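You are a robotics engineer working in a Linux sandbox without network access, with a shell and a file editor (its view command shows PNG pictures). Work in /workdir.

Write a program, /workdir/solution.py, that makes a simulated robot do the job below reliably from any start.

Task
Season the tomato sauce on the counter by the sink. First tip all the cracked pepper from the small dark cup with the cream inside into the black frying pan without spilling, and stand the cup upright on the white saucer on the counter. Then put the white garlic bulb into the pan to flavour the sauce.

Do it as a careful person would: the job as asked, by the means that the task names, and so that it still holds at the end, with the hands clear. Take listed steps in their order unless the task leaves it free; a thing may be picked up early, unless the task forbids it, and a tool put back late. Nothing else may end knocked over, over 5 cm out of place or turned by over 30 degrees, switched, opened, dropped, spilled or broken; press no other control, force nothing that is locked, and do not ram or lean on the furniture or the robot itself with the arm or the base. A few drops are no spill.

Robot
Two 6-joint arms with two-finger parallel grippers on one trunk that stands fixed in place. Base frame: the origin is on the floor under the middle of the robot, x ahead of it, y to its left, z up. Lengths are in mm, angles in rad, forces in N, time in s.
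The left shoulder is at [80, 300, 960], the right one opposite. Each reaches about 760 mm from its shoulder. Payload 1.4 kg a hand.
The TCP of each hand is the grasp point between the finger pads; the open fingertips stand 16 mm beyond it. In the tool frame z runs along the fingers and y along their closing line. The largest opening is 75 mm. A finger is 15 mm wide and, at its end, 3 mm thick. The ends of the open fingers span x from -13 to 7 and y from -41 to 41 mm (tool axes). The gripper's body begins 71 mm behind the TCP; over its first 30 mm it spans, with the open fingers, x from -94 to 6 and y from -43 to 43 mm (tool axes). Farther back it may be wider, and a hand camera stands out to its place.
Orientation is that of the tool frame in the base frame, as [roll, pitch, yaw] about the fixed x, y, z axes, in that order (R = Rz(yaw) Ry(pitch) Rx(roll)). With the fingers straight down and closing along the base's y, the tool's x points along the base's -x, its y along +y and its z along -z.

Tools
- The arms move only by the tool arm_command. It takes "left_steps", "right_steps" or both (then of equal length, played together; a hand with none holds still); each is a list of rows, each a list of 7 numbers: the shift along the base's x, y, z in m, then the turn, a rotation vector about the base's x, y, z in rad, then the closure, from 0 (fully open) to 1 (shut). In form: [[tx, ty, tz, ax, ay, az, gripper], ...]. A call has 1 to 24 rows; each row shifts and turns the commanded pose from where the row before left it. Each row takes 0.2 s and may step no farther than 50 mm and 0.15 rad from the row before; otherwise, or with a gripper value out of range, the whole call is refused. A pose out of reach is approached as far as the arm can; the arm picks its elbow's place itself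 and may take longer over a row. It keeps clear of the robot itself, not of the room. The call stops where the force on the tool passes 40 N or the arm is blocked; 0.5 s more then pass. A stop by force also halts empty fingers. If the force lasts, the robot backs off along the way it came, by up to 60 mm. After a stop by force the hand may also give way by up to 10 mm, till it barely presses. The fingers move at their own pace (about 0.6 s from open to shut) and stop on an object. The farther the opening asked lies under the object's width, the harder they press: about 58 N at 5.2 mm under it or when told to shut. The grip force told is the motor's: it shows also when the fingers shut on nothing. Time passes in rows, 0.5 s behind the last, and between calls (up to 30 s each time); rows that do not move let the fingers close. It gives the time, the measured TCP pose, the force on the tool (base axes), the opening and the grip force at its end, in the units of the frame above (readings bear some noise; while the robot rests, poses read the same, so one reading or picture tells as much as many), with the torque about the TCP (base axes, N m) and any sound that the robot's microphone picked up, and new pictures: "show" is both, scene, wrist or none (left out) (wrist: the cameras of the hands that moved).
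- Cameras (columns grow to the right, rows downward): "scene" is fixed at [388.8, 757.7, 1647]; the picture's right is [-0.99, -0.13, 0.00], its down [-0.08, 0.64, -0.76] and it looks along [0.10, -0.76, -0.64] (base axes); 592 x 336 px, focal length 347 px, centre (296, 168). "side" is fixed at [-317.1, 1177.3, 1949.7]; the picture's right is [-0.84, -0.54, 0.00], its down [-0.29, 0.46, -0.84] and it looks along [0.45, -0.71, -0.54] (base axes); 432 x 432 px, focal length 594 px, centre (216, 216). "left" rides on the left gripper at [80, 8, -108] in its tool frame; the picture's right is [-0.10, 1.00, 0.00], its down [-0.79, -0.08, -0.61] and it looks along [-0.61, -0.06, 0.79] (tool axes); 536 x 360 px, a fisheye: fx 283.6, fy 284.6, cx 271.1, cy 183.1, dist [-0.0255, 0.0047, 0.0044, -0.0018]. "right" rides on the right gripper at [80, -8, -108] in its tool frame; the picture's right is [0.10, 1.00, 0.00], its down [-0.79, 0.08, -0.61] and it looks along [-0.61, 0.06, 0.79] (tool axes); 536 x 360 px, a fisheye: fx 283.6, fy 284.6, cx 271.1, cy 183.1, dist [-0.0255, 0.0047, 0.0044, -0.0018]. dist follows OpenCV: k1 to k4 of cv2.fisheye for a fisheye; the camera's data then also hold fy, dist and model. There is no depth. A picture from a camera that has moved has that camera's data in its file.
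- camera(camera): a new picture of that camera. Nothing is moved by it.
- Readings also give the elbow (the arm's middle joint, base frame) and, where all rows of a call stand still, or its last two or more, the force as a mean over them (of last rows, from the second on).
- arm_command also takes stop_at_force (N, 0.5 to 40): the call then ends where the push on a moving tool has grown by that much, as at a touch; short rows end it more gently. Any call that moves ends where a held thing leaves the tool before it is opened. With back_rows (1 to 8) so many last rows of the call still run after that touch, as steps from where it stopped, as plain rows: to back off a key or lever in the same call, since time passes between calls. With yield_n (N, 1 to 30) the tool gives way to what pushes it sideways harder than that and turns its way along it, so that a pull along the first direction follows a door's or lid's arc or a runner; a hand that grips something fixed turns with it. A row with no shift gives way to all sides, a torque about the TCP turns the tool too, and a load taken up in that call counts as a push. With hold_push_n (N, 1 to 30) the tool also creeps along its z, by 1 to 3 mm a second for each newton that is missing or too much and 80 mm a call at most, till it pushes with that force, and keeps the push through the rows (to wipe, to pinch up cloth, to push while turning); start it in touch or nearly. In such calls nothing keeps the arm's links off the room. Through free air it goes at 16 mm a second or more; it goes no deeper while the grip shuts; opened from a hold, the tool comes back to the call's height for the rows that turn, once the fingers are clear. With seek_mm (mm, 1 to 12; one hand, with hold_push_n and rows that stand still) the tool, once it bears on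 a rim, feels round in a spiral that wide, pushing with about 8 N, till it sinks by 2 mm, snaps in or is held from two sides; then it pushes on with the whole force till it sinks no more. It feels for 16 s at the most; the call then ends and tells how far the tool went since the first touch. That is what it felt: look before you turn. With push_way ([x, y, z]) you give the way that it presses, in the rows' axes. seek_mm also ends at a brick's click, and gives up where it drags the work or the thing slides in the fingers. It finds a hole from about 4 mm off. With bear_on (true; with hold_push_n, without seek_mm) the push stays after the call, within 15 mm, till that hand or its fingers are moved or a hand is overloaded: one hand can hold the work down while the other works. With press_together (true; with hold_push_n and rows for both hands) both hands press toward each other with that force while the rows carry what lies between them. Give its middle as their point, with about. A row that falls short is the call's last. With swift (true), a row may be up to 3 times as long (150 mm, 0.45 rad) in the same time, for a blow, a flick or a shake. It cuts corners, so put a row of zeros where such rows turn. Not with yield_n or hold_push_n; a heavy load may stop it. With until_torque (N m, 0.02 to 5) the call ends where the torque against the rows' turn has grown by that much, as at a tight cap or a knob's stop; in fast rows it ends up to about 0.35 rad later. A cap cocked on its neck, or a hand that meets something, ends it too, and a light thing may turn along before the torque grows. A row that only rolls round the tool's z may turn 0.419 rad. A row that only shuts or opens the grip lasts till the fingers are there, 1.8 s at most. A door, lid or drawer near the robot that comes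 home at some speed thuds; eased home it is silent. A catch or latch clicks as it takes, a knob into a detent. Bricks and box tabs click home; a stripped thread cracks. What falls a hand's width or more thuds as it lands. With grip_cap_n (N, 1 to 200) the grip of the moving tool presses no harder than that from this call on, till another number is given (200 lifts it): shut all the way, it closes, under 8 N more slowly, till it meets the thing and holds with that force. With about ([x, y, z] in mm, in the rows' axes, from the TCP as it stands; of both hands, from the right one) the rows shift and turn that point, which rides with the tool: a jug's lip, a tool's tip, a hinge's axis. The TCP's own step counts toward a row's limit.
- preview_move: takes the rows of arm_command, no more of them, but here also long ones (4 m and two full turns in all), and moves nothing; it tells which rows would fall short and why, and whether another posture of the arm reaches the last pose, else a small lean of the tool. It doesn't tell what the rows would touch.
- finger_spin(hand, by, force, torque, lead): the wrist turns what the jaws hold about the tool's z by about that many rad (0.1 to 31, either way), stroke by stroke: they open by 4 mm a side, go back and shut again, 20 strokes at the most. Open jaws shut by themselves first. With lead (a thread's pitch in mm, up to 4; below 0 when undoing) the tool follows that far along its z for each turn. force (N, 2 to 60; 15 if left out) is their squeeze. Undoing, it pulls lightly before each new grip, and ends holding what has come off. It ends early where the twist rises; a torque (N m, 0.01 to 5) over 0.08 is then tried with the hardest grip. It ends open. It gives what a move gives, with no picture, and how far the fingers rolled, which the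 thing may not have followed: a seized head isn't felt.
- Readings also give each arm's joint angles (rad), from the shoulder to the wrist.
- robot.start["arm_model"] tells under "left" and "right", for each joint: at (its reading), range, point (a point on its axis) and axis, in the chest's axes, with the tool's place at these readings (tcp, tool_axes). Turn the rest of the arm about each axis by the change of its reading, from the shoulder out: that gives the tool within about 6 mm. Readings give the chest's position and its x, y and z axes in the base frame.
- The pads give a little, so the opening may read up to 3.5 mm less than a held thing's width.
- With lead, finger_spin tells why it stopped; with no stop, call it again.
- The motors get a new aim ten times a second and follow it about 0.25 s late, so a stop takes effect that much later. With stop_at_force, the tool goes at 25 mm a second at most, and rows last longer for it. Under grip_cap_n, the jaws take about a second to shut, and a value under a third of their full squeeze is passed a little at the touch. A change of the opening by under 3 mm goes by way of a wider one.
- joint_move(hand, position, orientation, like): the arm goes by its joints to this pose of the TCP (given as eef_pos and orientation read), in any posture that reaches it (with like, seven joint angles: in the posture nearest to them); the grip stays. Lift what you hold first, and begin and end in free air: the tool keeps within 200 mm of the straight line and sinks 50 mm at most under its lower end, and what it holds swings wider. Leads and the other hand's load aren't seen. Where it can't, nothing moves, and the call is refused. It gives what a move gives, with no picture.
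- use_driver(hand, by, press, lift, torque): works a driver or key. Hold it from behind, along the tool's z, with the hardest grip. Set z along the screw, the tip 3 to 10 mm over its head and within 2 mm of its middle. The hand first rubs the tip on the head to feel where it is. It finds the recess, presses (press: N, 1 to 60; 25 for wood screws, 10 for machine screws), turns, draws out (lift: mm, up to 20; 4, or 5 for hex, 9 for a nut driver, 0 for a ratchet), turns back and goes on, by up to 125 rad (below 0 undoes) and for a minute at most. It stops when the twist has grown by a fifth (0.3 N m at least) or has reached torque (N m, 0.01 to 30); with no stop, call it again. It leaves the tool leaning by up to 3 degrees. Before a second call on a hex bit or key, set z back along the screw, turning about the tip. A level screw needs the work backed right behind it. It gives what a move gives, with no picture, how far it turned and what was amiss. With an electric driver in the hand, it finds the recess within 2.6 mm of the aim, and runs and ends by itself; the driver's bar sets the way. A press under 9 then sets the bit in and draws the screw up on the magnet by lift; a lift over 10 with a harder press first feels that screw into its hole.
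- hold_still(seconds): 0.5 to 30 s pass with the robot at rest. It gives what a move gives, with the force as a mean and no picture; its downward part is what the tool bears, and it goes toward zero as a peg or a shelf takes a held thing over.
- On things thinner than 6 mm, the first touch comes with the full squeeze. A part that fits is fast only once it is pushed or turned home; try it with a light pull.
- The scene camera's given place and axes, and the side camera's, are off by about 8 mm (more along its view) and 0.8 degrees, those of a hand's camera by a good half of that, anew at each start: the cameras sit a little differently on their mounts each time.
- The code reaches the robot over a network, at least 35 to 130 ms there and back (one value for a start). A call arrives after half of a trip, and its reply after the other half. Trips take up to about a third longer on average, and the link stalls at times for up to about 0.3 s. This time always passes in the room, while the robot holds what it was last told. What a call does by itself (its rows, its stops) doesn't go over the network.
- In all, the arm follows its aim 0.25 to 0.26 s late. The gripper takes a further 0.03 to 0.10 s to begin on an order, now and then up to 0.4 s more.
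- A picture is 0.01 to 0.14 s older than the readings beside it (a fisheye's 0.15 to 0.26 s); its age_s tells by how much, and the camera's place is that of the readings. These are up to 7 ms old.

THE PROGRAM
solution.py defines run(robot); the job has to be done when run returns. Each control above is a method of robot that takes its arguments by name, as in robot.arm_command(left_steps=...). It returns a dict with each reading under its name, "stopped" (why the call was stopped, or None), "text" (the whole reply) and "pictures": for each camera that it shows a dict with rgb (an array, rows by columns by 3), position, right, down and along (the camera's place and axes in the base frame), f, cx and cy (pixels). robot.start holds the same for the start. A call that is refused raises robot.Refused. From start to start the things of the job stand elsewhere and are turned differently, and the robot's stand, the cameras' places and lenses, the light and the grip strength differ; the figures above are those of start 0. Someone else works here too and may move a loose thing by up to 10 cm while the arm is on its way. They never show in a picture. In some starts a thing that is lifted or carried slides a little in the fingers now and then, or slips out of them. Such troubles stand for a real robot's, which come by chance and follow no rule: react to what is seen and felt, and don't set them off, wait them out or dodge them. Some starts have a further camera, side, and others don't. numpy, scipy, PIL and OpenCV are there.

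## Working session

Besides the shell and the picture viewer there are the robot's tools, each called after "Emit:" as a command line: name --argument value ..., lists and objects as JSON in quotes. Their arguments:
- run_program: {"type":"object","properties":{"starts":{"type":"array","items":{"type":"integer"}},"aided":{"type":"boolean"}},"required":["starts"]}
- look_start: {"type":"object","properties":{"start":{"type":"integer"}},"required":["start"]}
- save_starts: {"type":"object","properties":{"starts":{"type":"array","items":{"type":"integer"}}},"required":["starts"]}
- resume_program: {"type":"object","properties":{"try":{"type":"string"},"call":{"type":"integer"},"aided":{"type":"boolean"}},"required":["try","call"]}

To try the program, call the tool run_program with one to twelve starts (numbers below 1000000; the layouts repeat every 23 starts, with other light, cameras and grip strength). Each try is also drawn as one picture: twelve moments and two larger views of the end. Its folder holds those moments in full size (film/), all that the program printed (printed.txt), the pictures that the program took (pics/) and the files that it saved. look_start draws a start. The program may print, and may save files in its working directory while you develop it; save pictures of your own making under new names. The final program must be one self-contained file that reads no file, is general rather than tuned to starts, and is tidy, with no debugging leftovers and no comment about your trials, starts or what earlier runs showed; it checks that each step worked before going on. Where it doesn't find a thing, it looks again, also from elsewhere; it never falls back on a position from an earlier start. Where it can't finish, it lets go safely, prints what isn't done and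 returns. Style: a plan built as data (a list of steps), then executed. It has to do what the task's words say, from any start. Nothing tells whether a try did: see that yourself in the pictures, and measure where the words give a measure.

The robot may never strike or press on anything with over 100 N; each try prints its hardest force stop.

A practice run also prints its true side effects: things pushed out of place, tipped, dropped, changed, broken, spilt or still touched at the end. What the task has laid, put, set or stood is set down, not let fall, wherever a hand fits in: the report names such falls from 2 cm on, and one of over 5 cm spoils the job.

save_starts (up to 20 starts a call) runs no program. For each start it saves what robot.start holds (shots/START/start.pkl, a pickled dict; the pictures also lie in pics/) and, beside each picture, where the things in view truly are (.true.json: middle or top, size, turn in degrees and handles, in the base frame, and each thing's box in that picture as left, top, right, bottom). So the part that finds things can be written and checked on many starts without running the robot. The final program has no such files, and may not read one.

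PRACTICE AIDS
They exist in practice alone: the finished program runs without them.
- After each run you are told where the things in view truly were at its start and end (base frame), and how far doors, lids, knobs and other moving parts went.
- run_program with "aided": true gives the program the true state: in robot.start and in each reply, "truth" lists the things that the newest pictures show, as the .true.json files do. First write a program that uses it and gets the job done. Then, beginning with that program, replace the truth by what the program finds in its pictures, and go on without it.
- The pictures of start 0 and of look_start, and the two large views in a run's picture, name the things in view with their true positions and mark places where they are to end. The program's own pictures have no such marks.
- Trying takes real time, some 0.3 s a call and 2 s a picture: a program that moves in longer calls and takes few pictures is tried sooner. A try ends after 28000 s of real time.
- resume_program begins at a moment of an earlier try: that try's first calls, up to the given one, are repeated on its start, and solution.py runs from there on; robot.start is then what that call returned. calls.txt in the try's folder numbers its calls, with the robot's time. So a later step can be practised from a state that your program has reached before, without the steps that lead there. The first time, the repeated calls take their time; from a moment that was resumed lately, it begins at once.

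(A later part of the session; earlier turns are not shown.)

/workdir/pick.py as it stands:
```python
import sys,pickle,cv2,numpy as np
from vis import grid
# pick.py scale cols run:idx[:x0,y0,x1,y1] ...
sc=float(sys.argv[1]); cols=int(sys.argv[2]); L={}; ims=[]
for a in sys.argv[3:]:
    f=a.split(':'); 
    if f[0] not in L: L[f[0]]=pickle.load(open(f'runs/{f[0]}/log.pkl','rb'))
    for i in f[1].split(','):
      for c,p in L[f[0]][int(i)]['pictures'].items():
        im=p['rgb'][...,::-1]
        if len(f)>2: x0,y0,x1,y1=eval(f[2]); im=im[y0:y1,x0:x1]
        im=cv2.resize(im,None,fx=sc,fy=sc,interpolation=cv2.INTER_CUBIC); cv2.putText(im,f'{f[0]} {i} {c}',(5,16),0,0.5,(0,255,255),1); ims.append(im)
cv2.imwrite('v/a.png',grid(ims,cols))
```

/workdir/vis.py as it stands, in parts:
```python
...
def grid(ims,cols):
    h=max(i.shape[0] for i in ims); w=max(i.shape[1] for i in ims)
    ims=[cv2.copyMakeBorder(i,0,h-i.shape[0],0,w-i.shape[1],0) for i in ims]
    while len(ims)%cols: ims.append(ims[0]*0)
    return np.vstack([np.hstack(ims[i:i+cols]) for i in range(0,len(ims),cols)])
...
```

Emit:
run_program --starts '[0,2,46,1,4,10,23,3,5,6,7,8]' --aided true

```text
start 0: the program ran to its end; ended at 52 s after 34 calls; force stops 0; side effects: none; picture: runs/008_start0/film.png
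truly, at the start (base frame, mm): pepper cup middle [636.0, 183.0, 895.0], turned 168.0 degrees; frying pan middle [655.0, -170.0, 928.0], turned -35.0 degrees; saucer middle [460.0, 248.0, 882.0], turned -94.0 degrees; garlic bulb middle [535.0, -310.0, 896.0], turned -90.0 degrees; dishwasher start button middle [412.0, -330.0, 751.0], slid to -0.0 (shut 0.0, open 2.0); dishwasher program dial middle [403.0, -50.0, 757.0], turned to 0.0 degrees (shut 0.0, open 240.0); dishwasher power button middle [412.0, 10.0, 751.0], slid to -0.0 (shut 0.0, open 2.0); lower oven mode dial middle [384.0, -629.0, 989.0], turned to 0.0 degrees (shut 0.0, open 270.0); sponge middle [750.0, 280.0, 886.0]
truly, at the end (base frame, mm): pepper cup middle [482.0, 246.0, 909.0], turned -170.0 degrees; frying pan middle [655.0, -170.0, 928.0], turned -35.0 degrees; saucer middle [460.0, 248.0, 882.0], turned -94.0 degrees; garlic bulb middle [535.0, -310.0, 896.0], turned -90.0 degrees; sponge middle [750.0, 280.0, 886.0]; dishwasher power button middle [412.0, 10.0, 751.0], slid to -0.0 (shut 0.0, open 2.0); dishwasher start button middle [412.0, -330.0, 751.0], slid to -0.0 (shut 0.0, open 2.0); dishwasher program dial middle [403.0, -50.0, 757.0], turned to 0.0 degrees (shut 0.0, open 240.0); lower oven mode dial middle [384.0, -629.0, 989.0], turned to 0.0 degrees (shut 0.0, open 270.0)
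truly, parts that move: dishwasher start button slides from 0 (shut) to 2 (open) mm: -0 at the start, -0 to -0 on the way, -0 at the end; dishwasher program dial turns from 0 (shut) to 240 (open) degrees: 0 at the start, 0 to 0 on the way, 0 at the end; dishwasher power button slides from 0 (shut) to 2 (open) mm: -0 at the start, -0 to -0 on the way, -0 at the end; lower oven mode dial turns from 0 (shut) to 270 (open) degrees: 0 at the start, 0 to 0 on the way, 0 at the end; dish soap pump slides from 0 (shut) to 13 (open) mm: -0 at the start, -0 to -0 on the way, -0 at the end
variant 0 (-20, -92, 0.06)

start 2: the program ran to its end; ended at 54 s after 35 calls; force stops 0; side effects: none; picture: runs/008_start2/film.png
truly, at the start (base frame, mm): pepper cup middle [597.0, 177.0, 895.0], turned 101.0 degrees; frying pan middle [627.0, -170.0, 928.0], turned -35.0 degrees; saucer middle [447.0, 170.0, 882.0], turned -90.0 degrees; garlic bulb middle [507.0, -310.0, 896.0], turned -90.0 degrees; dishwasher start button middle [412.0, -330.0, 751.0], slid to -0.0 (shut 0.0, open 2.0); dishwasher program dial middle [403.0, -50.0, 757.0], turned to 0.0 degrees (shut 0.0, open 240.0); dishwasher power button middle [412.0, 10.0, 751.0], slid to -0.0 (shut 0.0, open 2.0); lower oven mode dial middle [384.0, -629.0, 989.0], turned to 0.0 degrees (shut 0.0, open 270.0); sponge middle [750.0, 280.0, 886.0]
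truly, at the end (base frame, mm): pepper cup middle [458.0, 163.0, 909.0], turned 109.0 degrees; frying pan middle [627.0, -170.0, 928.0], turned -35.0 degrees; saucer middle [447.0, 170.0, 882.0], turned -90.0 degrees; garlic bulb middle [507.0, -310.0, 896.0], turned -90.0 degrees; dishwasher power button middle [412.0, 10.0, 751.0], slid to -0.0 (shut 0.0, open 2.0); dishwasher program dial middle [403.0, -50.0, 757.0], turned to 0.0 degrees (shut 0.0, open 240.0); dishwasher start button middle [412.0, -330.0, 751.0], slid to -0.0 (shut 0.0, open 2.0); sponge middle [750.0, 280.0, 886.0]; lower oven mode dial middle [384.0, -629.0, 989.0], turned to 0.0 degrees (shut 0.0, open 270.0)
truly, parts that move: dishwasher start button slides from 0 (shut) to 2 (open) mm: -0 at the start, -0 to -0 on the way, -0 at the end; dishwasher program dial turns from 0 (shut) to 240 (open) degrees: 0 at the start, 0 to 0 on the way, 0 at the end; dishwasher power button slides from 0 (shut) to 2 (open) mm: -0 at the start, -0 to -0 on the way, -0 at the end; lower oven mode dial turns from 0 (shut) to 270 (open) degrees: 0 at the start, 0 to 0 on the way, 0 at the end; dish soap pump slides from 0 (shut) to 13 (open) mm: -0 at the start, -0 to -0 on the way, -0 at the end
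variant 2 (-20, -92, 0.06)

start 46: the program ran to its end; ended at 48 s after 32 calls; force stops 0; side effects: something was spilt; picture: runs/008_start46/film.png
truly, at the start (base frame, mm): pepper cup middle [636.0, 183.0, 895.0], turned 168.0 degrees; frying pan middle [655.0, -170.0, 928.0], turned -35.0 degrees; saucer middle [460.0, 248.0, 882.0], turned -94.0 degrees; garlic bulb middle [535.0, -310.0, 896.0], turned -90.0 degrees; dishwasher start button middle [412.0, -330.0, 751.0], slid to -0.0 (shut 0.0, open 2.0); dishwasher program dial middle [403.0, -50.0, 757.0], turned to 0.0 degrees (shut 0.0, open 240.0); dishwasher power button middle [412.0, 10.0, 751.0], slid to -0.0 (shut 0.0, open 2.0); lower oven mode dial middle [384.0, -629.0, 989.0], turned to 0.0 degrees (shut 0.0, open 270.0); sponge middle [750.0, 280.0, 886.0]
truly, at the end (base frame, mm): pepper cup middle [487.0, 248.0, 909.0], turned -169.0 degrees; frying pan middle [655.0, -170.0, 928.0], turned -35.0 degrees; saucer middle [460.0, 248.0, 882.0], turned -94.0 degrees; garlic bulb middle [535.0, -310.0, 896.0], turned -90.0 degrees; sponge middle [750.0, 280.0, 886.0]; dishwasher power button middle [412.0, 10.0, 751.0], slid to -0.0 (shut 0.0, open 2.0); dishwasher start button middle [412.0, -330.0, 751.0], slid to -0.0 (shut 0.0, open 2.0); dishwasher program dial middle [403.0, -50.0, 757.0], turned to 0.0 degrees (shut 0.0, open 240.0); lower oven mode dial middle [384.0, -629.0, 989.0], turned to 0.0 degrees (shut 0.0, open 270.0)
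truly, parts that move: dishwasher start button slides from 0 (shut) to 2 (open) mm: -0 at the start, -0 to -0 on the way, -0 at the end; dishwasher program dial turns from 0 (shut) to 240 (open) degrees: 0 at the start, 0 to 0 on the way, 0 at the end; dishwasher power button slides from 0 (shut) to 2 (open) mm: -0 at the start, -0 to -0 on the way, -0 at the end; lower oven mode dial turns from 0 (shut) to 270 (open) degrees: 0 at the start, 0 to 0 on the way, 0 at the end; dish soap pump slides from 0 (shut) to 13 (open) mm: -0 at the start, -0 to -0 on the way, -0 at the end
variant 46 (0, 185, 0.06)

start 1: the program ran to its end; ended at 49 s after 34 calls; force stops 0; side effects: none; picture: runs/008_start1/film.png
truly, at the start (base frame, mm): pepper cup middle [660.0, 208.0, 895.0], turned -90.0 degrees; frying pan middle [690.0, -82.0, 928.0], turned -35.0 degrees; saucer middle [510.0, 258.0, 882.0], turned -90.0 degrees; garlic bulb middle [570.0, -222.0, 896.0], turned -90.0 degrees; dishwasher start button middle [412.0, -280.0, 751.0], slid to -0.0 (shut 0.0, open 2.0); dishwasher power button middle [412.0, 60.0, 751.0], slid to -0.0 (shut 0.0, open 2.0); lower oven mode dial middle [384.0, -579.0, 989.0], turned to 0.0 degrees (shut 0.0, open 270.0); dishwasher program dial middle [403.0, 0.0, 757.0], turned to 0.0 degrees (shut 0.0, open 240.0); sponge middle [750.0, 330.0, 886.0]
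truly, at the end (base frame, mm): pepper cup middle [522.0, 258.0, 909.0], turned -78.0 degrees; frying pan middle [690.0, -82.0, 928.0], turned -35.0 degrees; saucer middle [510.0, 258.0, 882.0], turned -90.0 degrees; garlic bulb middle [570.0, -222.0, 896.0], turned -90.0 degrees; sponge middle [750.0, 330.0, 886.0]; dishwasher power button middle [412.0, 60.0, 751.0], slid to -0.0 (shut 0.0, open 2.0); dishwasher start button middle [412.0, -280.0, 751.0], slid to -0.0 (shut 0.0, open 2.0); dishwasher program dial middle [403.0, 0.0, 757.0], turned to 0.0 degrees (shut 0.0, open 240.0); lower oven mode dial middle [384.0, -579.0, 989.0], turned to 0.0 degrees (shut 0.0, open 270.0)
truly, parts that move: dishwasher start button slides from 0 (shut) to 2 (open) mm: -0 at the start, -0 to -0 on the way, -0 at the end; dishwasher power button slides from 0 (shut) to 2 (open) mm: -0 at the start, -0 to -0 on the way, -0 at the end; lower oven mode dial turns from 0 (shut) to 270 (open) degrees: 0 at the start, 0 to 0 on the way, 0 at the end; dishwasher program dial turns from 0 (shut) to 240 (open) degrees: 0 at the start, 0 to 0 on the way, 0 at the end; dish soap pump slides from 0 (shut) to 13 (open) mm: -0 at the start, -0 to -0 on the way, -0 at the end
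variant 1 (0, 15, 0.14)

start 4: the program ran to its end; ended at 62 s after 38 calls; force stops 0; side effects: none; picture: runs/008_start4/film.png
truly, at the start (base frame, mm): pepper cup middle [724.0, 221.0, 895.0], turned 179.0 degrees; frying pan middle [713.0, -120.0, 928.0], turned -35.0 degrees; saucer middle [481.0, 289.0, 882.0], turned -110.0 degrees; garlic bulb middle [593.0, -260.0, 896.0], turned -90.0 degrees; dishwasher start button middle [362.0, -280.0, 751.0], slid to -0.0 (shut 0.0, open 2.0); dishwasher power button middle [362.0, 60.0, 751.0], slid to -0.0 (shut 0.0, open 2.0); lower oven mode dial middle [334.0, -579.0, 989.0], turned to 0.0 degrees (shut 0.0, open 270.0); dishwasher program dial middle [353.0, 0.0, 757.0], turned to 0.0 degrees (shut 0.0, open 240.0); sponge middle [700.0, 330.0, 886.0]
truly, at the end (base frame, mm): pepper cup middle [482.0, 292.0, 909.0], turned -159.0 degrees; frying pan middle [713.0, -120.0, 928.0], turned -35.0 degrees; saucer middle [481.0, 289.0, 882.0], turned -110.0 degrees; garlic bulb middle [593.0, -260.0, 896.0], turned -90.0 degrees; sponge middle [700.0, 329.0, 886.0]; dishwasher start button middle [362.0, -280.0, 751.0], slid to -0.0 (shut 0.0, open 2.0); dishwasher power button middle [362.0, 60.0, 751.0], slid to -0.0 (shut 0.0, open 2.0); lower oven mode dial middle [334.0, -579.0, 989.0], turned to 0.0 degrees (shut 0.0, open 270.0); dishwasher program dial middle [353.0, 0.0, 757.0], turned to 0.0 degrees (shut 0.0, open 240.0)
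truly, parts that move: dishwasher start button slides from 0 (shut) to 2 (open) mm: -0 at the start, -0 to -0 on the way, -0 at the end; dishwasher power button slides from 0 (shut) to 2 (open) mm: -0 at the start, -0 to -0 on the way, -0 at the end; lower oven mode dial turns from 0 (shut) to 270 (open) degrees: 0 at the start, 0 to 0 on the way, 0 at the end; dishwasher program dial turns from 0 (shut) to 240 (open) degrees: 0 at the start, 0 to 0 on the way, 0 at the end; dish soap pump slides from 0 (shut) to 13 (open) mm: -0 at the start, -0 to -0 on the way, -0 at the end
variant 4 (0, 15, 0.015)

start 10: the program ran to its end; ended at 48 s after 32 calls; force stops 0; side effects: none; picture: runs/008_start10/film.png
truly, at the start (base frame, mm): pepper cup middle [538.0, 214.0, 895.0], turned -87.0 degrees; frying pan middle [554.0, -170.0, 928.0], turned -35.0 degrees; saucer middle [374.0, 170.0, 882.0], turned -90.0 degrees; garlic bulb middle [434.0, -310.0, 896.0], turned -90.0 degrees; sponge middle [650.0, 280.0, 886.0]; dishwasher program dial middle [303.0, -50.0, 757.0], turned to 0.0 degrees (shut 0.0, open 240.0)
truly, at the end (base frame, mm): pepper cup middle [385.0, 158.0, 909.0], turned -88.0 degrees; frying pan middle [554.0, -170.0, 928.0], turned -35.0 degrees; saucer middle [374.0, 170.0, 882.0], turned -90.0 degrees; garlic bulb middle [434.0, -310.0, 896.0], turned -90.0 degrees; dishwasher program dial middle [303.0, -50.0, 757.0], turned to 0.0 degrees (shut 0.0, open 240.0); sponge middle [650.0, 280.0, 886.0]; lower oven mode dial middle [284.0, -629.0, 989.0], turned to 0.0 degrees (shut 0.0, open 270.0)
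truly, parts that move: dishwasher program dial turns from 0 (shut) to 240 (open) degrees: 0 at the start, 0 to 0 on the way, 0 at the end; dish soap pump slides from 0 (shut) to 13 (open) mm: -0 at the start, -0 to -0 on the way, -0 at the end; dishwasher power button slides from 0 (shut) to 2 (open) mm: -0 at the start, -0 to -0 on the way, -0 at the end; dishwasher start button slides from 0 (shut) to 2 (open) mm: -0 at the start, -0 to -0 on the way, -0 at the end; lower oven mode dial turns from 0 (shut) to 270 (open) degrees: 0 at the start, 0 to 0 on the way, 0 at the end
variant 10 (0, 15, 0.04)

start 23: the program ran to its end; ended at 48 s after 34 calls; force stops 0; side effects: none; picture: runs/008_start23/film.png
truly, at the start (base frame, mm): pepper cup middle [636.0, 183.0, 895.0], turned 168.0 degrees; frying pan middle [655.0, -170.0, 928.0], turned -35.0 degrees; saucer middle [460.0, 248.0, 882.0], turned -94.0 degrees; garlic bulb middle [535.0, -310.0, 896.0], turned -90.0 degrees; dishwasher start button middle [412.0, -330.0, 751.0], slid to -0.0 (shut 0.0, open 2.0); dishwasher program dial middle [403.0, -50.0, 757.0], turned to 0.0 degrees (shut 0.0, open 240.0); dishwasher power button middle [412.0, 10.0, 751.0], slid to -0.0 (shut 0.0, open 2.0); lower oven mode dial middle [384.0, -629.0, 989.0], turned to 0.0 degrees (shut 0.0, open 270.0); sponge middle [750.0, 280.0, 886.0]
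truly, at the end (base frame, mm): pepper cup middle [471.0, 247.0, 909.0], turned -176.0 degrees; frying pan middle [655.0, -170.0, 928.0], turned -35.0 degrees; saucer middle [460.0, 248.0, 882.0], turned -94.0 degrees; garlic bulb middle [535.0, -310.0, 896.0], turned -90.0 degrees; sponge middle [750.0, 280.0, 886.0]; dishwasher power button middle [412.0, 10.0, 751.0], slid to -0.0 (shut 0.0, open 2.0); dishwasher start button middle [412.0, -330.0, 751.0], slid to -0.0 (shut 0.0, open 2.0); dishwasher program dial middle [403.0, -50.0, 757.0], turned to 0.0 degrees (shut 0.0, open 240.0); lower oven mode dial middle [384.0, -629.0, 989.0], turned to 0.0 degrees (shut 0.0, open 270.0)
truly, parts that move: dishwasher start button slides from 0 (shut) to 2 (open) mm: -0 at the start, -0 to -0 on the way, -0 at the end; dishwasher program dial turns from 0 (shut) to 240 (open) degrees: 0 at the start, 0 to 0 on the way, 0 at the end; dishwasher power button slides from 0 (shut) to 2 (open) mm: -0 at the start, -0 to -0 on the way, -0 at the end; lower oven mode dial turns from 0 (shut) to 270 (open) degrees: 0 at the start, 0 to 0 on the way, 0 at the end; dish soap pump slides from 0 (shut) to 13 (open) mm: -0 at the start, -0 to -0 on the way, -0 at the end
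variant 23 (0, 15, 0.14)

start 3: the program ran to its end; ended at 50 s after 35 calls; force stops 0; side effects: none; picture: runs/008_start3/film.png
truly, at the start (base frame, mm): pepper cup middle [610.0, 175.0, 895.0], turned -90.0 degrees; frying pan middle [640.0, -115.0, 928.0], turned -35.0 degrees; saucer middle [460.0, 225.0, 882.0], turned -90.0 degrees; garlic bulb middle [525.0, -264.0, 896.0], turned -90.0 degrees; dishwasher start button middle [362.0, -330.0, 751.0], slid to -0.0 (shut 0.0, open 2.0); dishwasher program dial middle [353.0, -50.0, 757.0], turned to 0.0 degrees (shut 0.0, open 240.0); dishwasher power button middle [362.0, 10.0, 751.0], slid to -0.0 (shut 0.0, open 2.0); sponge middle [700.0, 280.0, 886.0]
truly, at the end (base frame, mm): pepper cup middle [472.0, 221.0, 909.0], turned -78.0 degrees; frying pan middle [640.0, -115.0, 928.0], turned -35.0 degrees; saucer middle [460.0, 225.0, 882.0], turned -90.0 degrees; garlic bulb middle [525.0, -264.0, 896.0], turned -90.0 degrees; sponge middle [700.0, 280.0, 886.0]; dishwasher power button middle [362.0, 10.0, 751.0], slid to -0.0 (shut 0.0, open 2.0); dishwasher start button middle [362.0, -330.0, 751.0], slid to -0.0 (shut 0.0, open 2.0); dishwasher program dial middle [353.0, -50.0, 757.0], turned to 0.0 degrees (shut 0.0, open 240.0)
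truly, parts that move: dishwasher start button slides from 0 (shut) to 2 (open) mm: -0 at the start, -0 to -0 on the way, -0 at the end; dishwasher program dial turns from 0 (shut) to 240 (open) degrees: 0 at the start, 0 to 0 on the way, 0 at the end; dishwasher power button slides from 0 (shut) to 2 (open) mm: -0 at the start, -0 to -0 on the way, -0 at the end; dish soap pump slides from 0 (shut) to 13 (open) mm: -0 at the start, -0 to -0 on the way, -0 at the end
variant 3 (0, 15, 0.14)

start 5: the program ran to its end; ended at 50 s after 36 calls; force stops 0; side effects: none; picture: runs/008_start5/film.png
truly, at the start (base frame, mm): pepper cup middle [660.0, 184.0, 895.0], turned -90.0 degrees; frying pan middle [690.0, -106.0, 928.0], turned -35.0 degrees; saucer middle [510.0, 234.0, 882.0], turned -90.0 degrees; garlic bulb middle [580.0, -263.0, 896.0], turned -90.0 degrees; dishwasher start button middle [412.0, -330.0, 751.0], slid to -0.0 (shut 0.0, open 2.0); dishwasher program dial middle [403.0, -50.0, 757.0], turned to 0.0 degrees (shut 0.0, open 240.0); dishwasher power button middle [412.0, 10.0, 751.0], slid to -0.0 (shut 0.0, open 2.0); lower oven mode dial middle [384.0, -629.0, 989.0], turned to 0.0 degrees (shut 0.0, open 270.0); sponge middle [750.0, 280.0, 886.0]
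truly, at the end (base frame, mm): pepper cup middle [519.0, 234.0, 909.0], turned -62.0 degrees; frying pan middle [690.0, -106.0, 928.0], turned -35.0 degrees; saucer middle [510.0, 234.0, 882.0], turned -90.0 degrees; garlic bulb middle [580.0, -263.0, 896.0], turned -90.0 degrees; sponge middle [750.0, 280.0, 886.0]; dishwasher power button middle [412.0, 10.0, 751.0], slid to -0.0 (shut 0.0, open 2.0); dishwasher start button middle [412.0, -330.0, 751.0], slid to -0.0 (shut 0.0, open 2.0); dishwasher program dial middle [403.0, -50.0, 757.0], turned to 0.0 degrees (shut 0.0, open 240.0); lower oven mode dial middle [384.0, -629.0, 989.0], turned to 0.0 degrees (shut 0.0, open 270.0)
truly, parts that move: dishwasher start button slides from 0 (shut) to 2 (open) mm: -0 at the start, -0 to -0 on the way, -0 at the end; dishwasher program dial turns from 0 (shut) to 240 (open) degrees: 0 at the start, 0 to 0 on the way, 0 at the end; dishwasher power button slides from 0 (shut) to 2 (open) mm: -0 at the start, -0 to -0 on the way, -0 at the end; lower oven mode dial turns from 0 (shut) to 270 (open) degrees: 0 at the start, 0 to 0 on the way, 0 at the end; dish soap pump slides from 0 (shut) to 13 (open) mm: -0 at the start, -0 to -0 on the way, -0 at the end
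variant 5 (0, 15, 0.14)

start 6: the program ran to its end; ended at 57 s after 34 calls; force stops 0; side effects: none; picture: runs/008_start6/film.png
truly, at the start (base frame, mm): pepper cup middle [648.0, 233.0, 895.0], turned -87.0 degrees; frying pan middle [679.0, -120.0, 928.0], turned -35.0 degrees; saucer middle [456.0, 344.0, 882.0], turned 172.0 degrees; garlic bulb middle [559.0, -260.0, 896.0], turned -90.0 degrees; dishwasher start button middle [362.0, -280.0, 751.0], slid to -0.0 (shut 0.0, open 2.0); dishwasher power button middle [362.0, 60.0, 751.0], slid to -0.0 (shut 0.0, open 2.0); lower oven mode dial middle [334.0, -579.0, 989.0], turned to 0.0 degrees (shut 0.0, open 270.0); dishwasher program dial middle [353.0, 0.0, 757.0], turned to 0.0 degrees (shut 0.0, open 240.0); sponge middle [700.0, 330.0, 886.0]
truly, at the end (base frame, mm): pepper cup middle [471.0, 348.0, 909.0], turned -102.0 degrees; frying pan middle [679.0, -120.0, 928.0], turned -35.0 degrees; saucer middle [456.0, 344.0, 882.0], turned 172.0 degrees; garlic bulb middle [559.0, -260.0, 896.0], turned -90.0 degrees; sponge middle [700.0, 330.0, 886.0]; dishwasher start button middle [362.0, -280.0, 751.0], slid to -0.0 (shut 0.0, open 2.0); lower oven mode dial middle [334.0, -579.0, 989.0], turned to 0.0 degrees (shut 0.0, open 270.0); dishwasher power button middle [362.0, 60.0, 751.0], slid to -0.0 (shut 0.0, open 2.0); dishwasher program dial middle [353.0, 0.0, 757.0], turned to 0.0 degrees (shut 0.0, open 240.0)
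truly, parts that move: dishwasher start button slides from 0 (shut) to 2 (open) mm: -0 at the start, -0 to -0 on the way, -0 at the end; dishwasher power button slides from 0 (shut) to 2 (open) mm: -0 at the start, -0 to -0 on the way, -0 at the end; lower oven mode dial turns from 0 (shut) to 270 (open) degrees: 0 at the start, 0 to 0 on the way, 0 at the end; dishwasher program dial turns from 0 (shut) to 240 (open) degrees: 0 at the start, 0 to 0 on the way, 0 at the end; dish soap pump slides from 0 (shut) to 13 (open) mm: -0 at the start, -0 to -0 on the way, -0 at the end
variant 6 (0, 15, 0.03)

start 7: the program ran to its end; ended at 63 s after 38 calls; force stops 0; side effects: none; picture: runs/008_start7/film.png
truly, at the start (base frame, mm): pepper cup middle [723.0, 229.0, 895.0], turned 80.0 degrees; frying pan middle [708.0, -120.0, 928.0], turned -35.0 degrees; saucer middle [489.0, 319.0, 882.0], turned -101.0 degrees; garlic bulb middle [588.0, -260.0, 896.0], turned -90.0 degrees; dishwasher start button middle [362.0, -280.0, 751.0], slid to -0.0 (shut 0.0, open 2.0); dishwasher power button middle [362.0, 60.0, 751.0], slid to -0.0 (shut 0.0, open 2.0); dishwasher program dial middle [353.0, 0.0, 757.0], turned to 0.0 degrees (shut 0.0, open 240.0); sponge middle [700.0, 330.0, 886.0]
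truly, at the end (base frame, mm): pepper cup middle [487.0, 321.0, 909.0], turned 107.0 degrees; frying pan middle [708.0, -120.0, 928.0], turned -35.0 degrees; saucer middle [489.0, 319.0, 882.0], turned -101.0 degrees; garlic bulb middle [588.0, -260.0, 896.0], turned -90.0 degrees; sponge middle [700.0, 329.0, 886.0]; dishwasher start button middle [362.0, -280.0, 751.0], slid to -0.0 (shut 0.0, open 2.0); lower oven mode dial middle [334.0, -579.0, 989.0], turned to 0.0 degrees (shut 0.0, open 270.0); dishwasher power button middle [362.0, 60.0, 751.0], slid to -0.0 (shut 0.0, open 2.0); dishwasher program dial middle [353.0, 0.0, 757.0], turned to 0.0 degrees (shut 0.0, open 240.0)
truly, parts that move: dishwasher start button slides from 0 (shut) to 2 (open) mm: -0 at the start, -0 to -0 on the way, -0 at the end; dishwasher power button slides from 0 (shut) to 2 (open) mm: -0 at the start, -0 to -0 on the way, -0 at the end; dishwasher program dial turns from 0 (shut) to 240 (open) degrees: 0 at the start, 0 to 0 on the way, 0 at the end; dish soap pump slides from 0 (shut) to 13 (open) mm: -0 at the start, -0 to -0 on the way, -0 at the end; lower oven mode dial turns from 0 (shut) to 270 (open) degrees: 0 at the start, 0 to 0 on the way, 0 at the end
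variant 7 (0, 15, 0.03)

start 8: the program ran to its end; ended at 46 s after 31 calls; force stops 0; side effects: none; picture: runs/008_start8/film.png
truly, at the start (base frame, mm): pepper cup middle [594.0, 190.0, 895.0], turned 127.0 degrees; frying pan middle [590.0, -162.0, 928.0], turned -35.0 degrees; saucer middle [410.0, 178.0, 882.0], turned -90.0 degrees; garlic bulb middle [470.0, -302.0, 896.0], turned -90.0 degrees; dishwasher start button middle [312.0, -280.0, 751.0], slid to -0.0 (shut 0.0, open 2.0)
truly, at the end (base frame, mm): pepper cup middle [424.0, 172.0, 909.0], turned 141.0 degrees; frying pan middle [590.0, -162.0, 928.0], turned -35.0 degrees; saucer middle [410.0, 178.0, 882.0], turned -90.0 degrees; garlic bulb middle [470.0, -302.0, 896.0], turned -90.0 degrees; dishwasher program dial middle [303.0, 0.0, 757.0], turned to 0.0 degrees (shut 0.0, open 240.0); sponge middle [650.0, 330.0, 886.0]; lower oven mode dial middle [284.0, -579.0, 989.0], turned to 0.0 degrees (shut 0.0, open 270.0)
truly, parts that move: dishwasher start button slides from 0 (shut) to 2 (open) mm: -0 at the start, -0 to -0 on the way, -0 at the end; dishwasher power button slides from 0 (shut) to 2 (open) mm: -0 at the start, -0 to -0 on the way, -0 at the end; dishwasher program dial turns from 0 (shut) to 240 (open) degrees: 0 at the start, 0 to 0 on the way, 0 at the end; dish soap pump slides from 0 (shut) to 13 (open) mm: -0 at the start, -0 to -0 on the way, -0 at the end; lower oven mode dial turns from 0 (shut) to 270 (open) degrees: 0 at the start, 0 to 0 on the way, 0 at the end
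variant 8 (0, 15, 0.09)
```

```bash
cd /workdir; ls -la --time-style=full-iso runs/008*/log.pkl
```

```text
-rw-r--r-- 1 agent agent 7078042 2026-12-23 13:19:27.921235165 +0000 runs/008_start0/log.pkl
-rw-r--r-- 1 agent agent 7081661 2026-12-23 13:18:16.449232553 +0000 runs/008_start1/log.pkl
-rw-r--r-- 1 agent agent 7056460 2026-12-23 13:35:21.673270024 +0000 runs/008_start10/log.pkl
-rw-r--r-- 1 agent agent 7084029 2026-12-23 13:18:59.541234128 +0000 runs/008_start2/log.pkl
-rw-r--r-- 1 agent agent 7078651 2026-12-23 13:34:39.943053522 +0000 runs/008_start23/log.pkl
-rw-r--r-- 1 agent agent 7075489 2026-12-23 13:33:30.261265952 +0000 runs/008_start3/log.pkl
-rw-r--r-- 1 agent agent 7099420 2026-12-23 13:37:12.850403348 +0000 runs/008_start4/log.pkl
-rw-r--r-- 1 agent agent 7071864 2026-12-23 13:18:26.957232937 +0000 runs/008_start46/log.pkl
-rw-r--r-- 1 agent agent 7088675 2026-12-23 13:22:03.093435933 +0000 runs/008_start5/log.pkl
-rw-r--r-- 1 agent agent 7082138 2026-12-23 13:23:28.689550792 +0000 runs/008_start6/log.pkl
-rw-r--r-- 1 agent agent 7088612 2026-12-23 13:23:50.981244780 +0000 runs/008_start7/log.pkl
-rw-r--r-- 1 agent agent 7052339 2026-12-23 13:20:42.826198688 +0000 runs/008_start8/log.pkl
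```

```bash
cd /workdir && python - <<'E'
import pickle,cv2,numpy as np
from vis import grid
ims=[]
V={0:'ring',2:'ring',46:'miss',1:.14,23:.14,3:.14,5:.14,8:.09,10:.04,6:.03,7:.03,4:.015}
for s,v in V.items():
    log=pickle.load(open(f'runs/008_start{s}/log.pkl','rb'))
    P=[(i,l['step'],l['pictures']['left']) for i,l in enumerate(log) if i and 'left' in l['pictures']]
    a=[p for i,st,p in P if st=='pour'][-1]['rgb'][60:,:170]; b=P[-1][2]['rgb'][:300,110:430]
    im=cv2.resize(np.hstack([a,b])[...,::-1],None,fx=1.3,fy=1.3,interpolation=cv2.INTER_CUBIC); cv2.putText(im,f'{s} {v}',(5,20),0,0.7,(0,255,255),2); ims.append(im)
cv2.imwrite('v/a.png',grid(ims,3))
E
```

```text
(no output)
```

View /workdir/v/a.png

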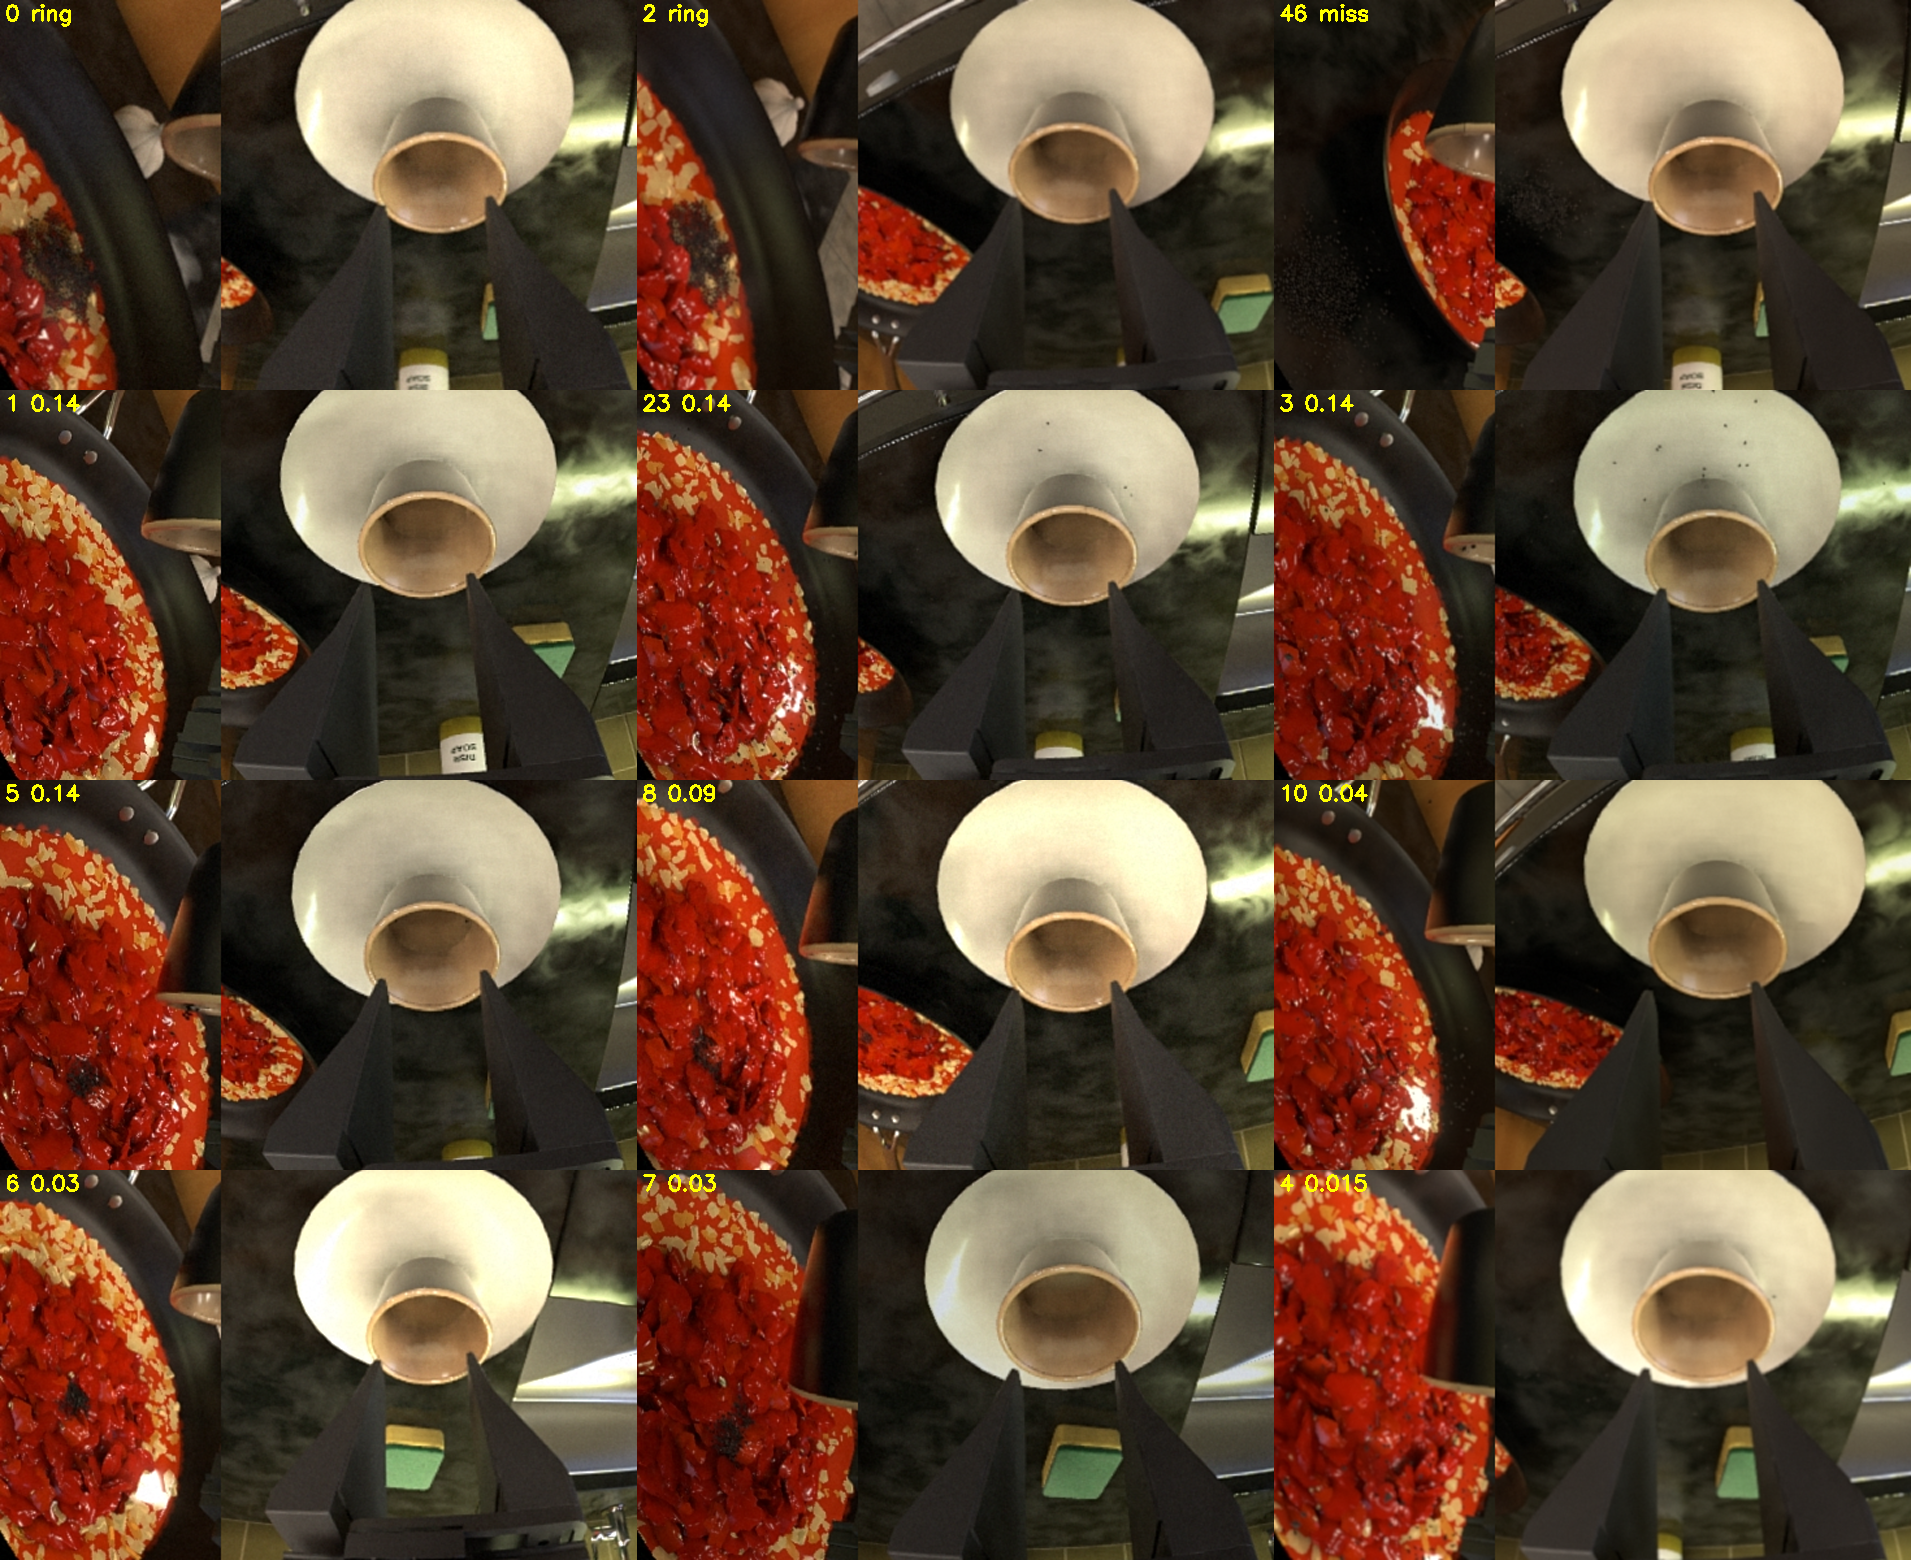

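```bash
cd /workdir && python pick.py 2.2 5 005_start23:3,18,22,24,26,28,30,32,34,36:215,70,385,240 008_start23:15:60,0,230,170 008_start3:16:60,0,230,170; python - <<'E'
import pickle,numpy as np
for s in [0,2,46,1,5,6,7,8,23,3,10,4]:
    log=pickle.load(open(f'/workdir/runs/008_start{s}/log.pkl','rb'))
    g=[l for l in log if l.get('step')=='pour' and 'left_grip_force' in l]
    T=[{t['name']:t for t in l['truth']} for l in g]
    print(s,g[0]['left_grip_force'],[l['left_finger_gap'] for l in g],[t['pepper cup']['tilt'] for t in T], T[2]['pepper cup']['centre'],T[2]['frying pan']['centre'],[k for l in log for k in l if 'sound' in k or 'heard' in k])
E
```

```text
0 58.0 [5.5, 5.2, 5.2, 5.2, 5.2] [13, 80, 113, 32, 13] [529.0, -217.0, 1024.0] [655.0, -170.0, 928.0] []
2 58.1 [6.1, 6.0, 6.0, 6.0, 6.0] [4, 74, 111, 20, 5] [502.0, -201.0, 1022.0] [627.0, -170.0, 928.0] []
46 58.3 [5.9, 5.9, 5.5, 5.2, 5.2] [9, 80, 115, 33, 15] [557.0, 75.0, 1037.0] [655.0, -170.0, 928.0] []
1 56.1 [5.8, 5.8, 5.8, 5.8, 5.8] [12, 81, 119, 30, 13] [583.0, -11.0, 1053.0] [690.0, -82.0, 928.0] []
5 60.0 [10.1, 10.1, 10.0, 7.5, 7.5] [6, 72, 108, 27, 8] [599.0, -21.0, 1013.0] [690.0, -106.0, 928.0] []
6 53.7 [5.7, 5.7, 5.7, 5.7, 5.7, 5.7] [11, 79, 110, 114, 29, 10] [584.0, -51.0, 1026.0] [679.0, -120.0, 928.0] []
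7 52.1 [13.7, 13.7, 13.7, 13.7, 13.7, 13.7] [7, 74, 107, 110, 24, 7] [613.0, -38.0, 1000.0] [708.0, -120.0, 928.0] []
8 57.9 [6.5, 6.3, 6.1, 6.1, 6.1] [4, 74, 110, 22, 5] [488.0, -89.0, 1028.0] [590.0, -162.0, 928.0] []
23 58.3 [6.4, 6.4, 6.4, 6.4, 6.4] [9, 79, 116, 27, 10] [549.0, -98.0, 1039.0] [655.0, -170.0, 928.0] []
3 50.4 [7.0, 7.0, 7.0, 7.0, 7.0] [10, 78, 115, 27, 10] [540.0, -40.0, 1040.0] [640.0, -115.0, 928.0] []
10 52.1 [5.2, 4.9, 4.9, 5.2, 5.2] [6, 77, 115, 23, 6] [449.0, -98.0, 1052.0] [554.0, -170.0, 928.0] []
4 60.4 [12.4, 12.4, 12.1, 12.1, 12.1, 12.1, 12.1] [4, 72, 89, 107, 108, 23, 5] [628.0, -35.0, 979.0] [713.0, -120.0, 928.0] []
```

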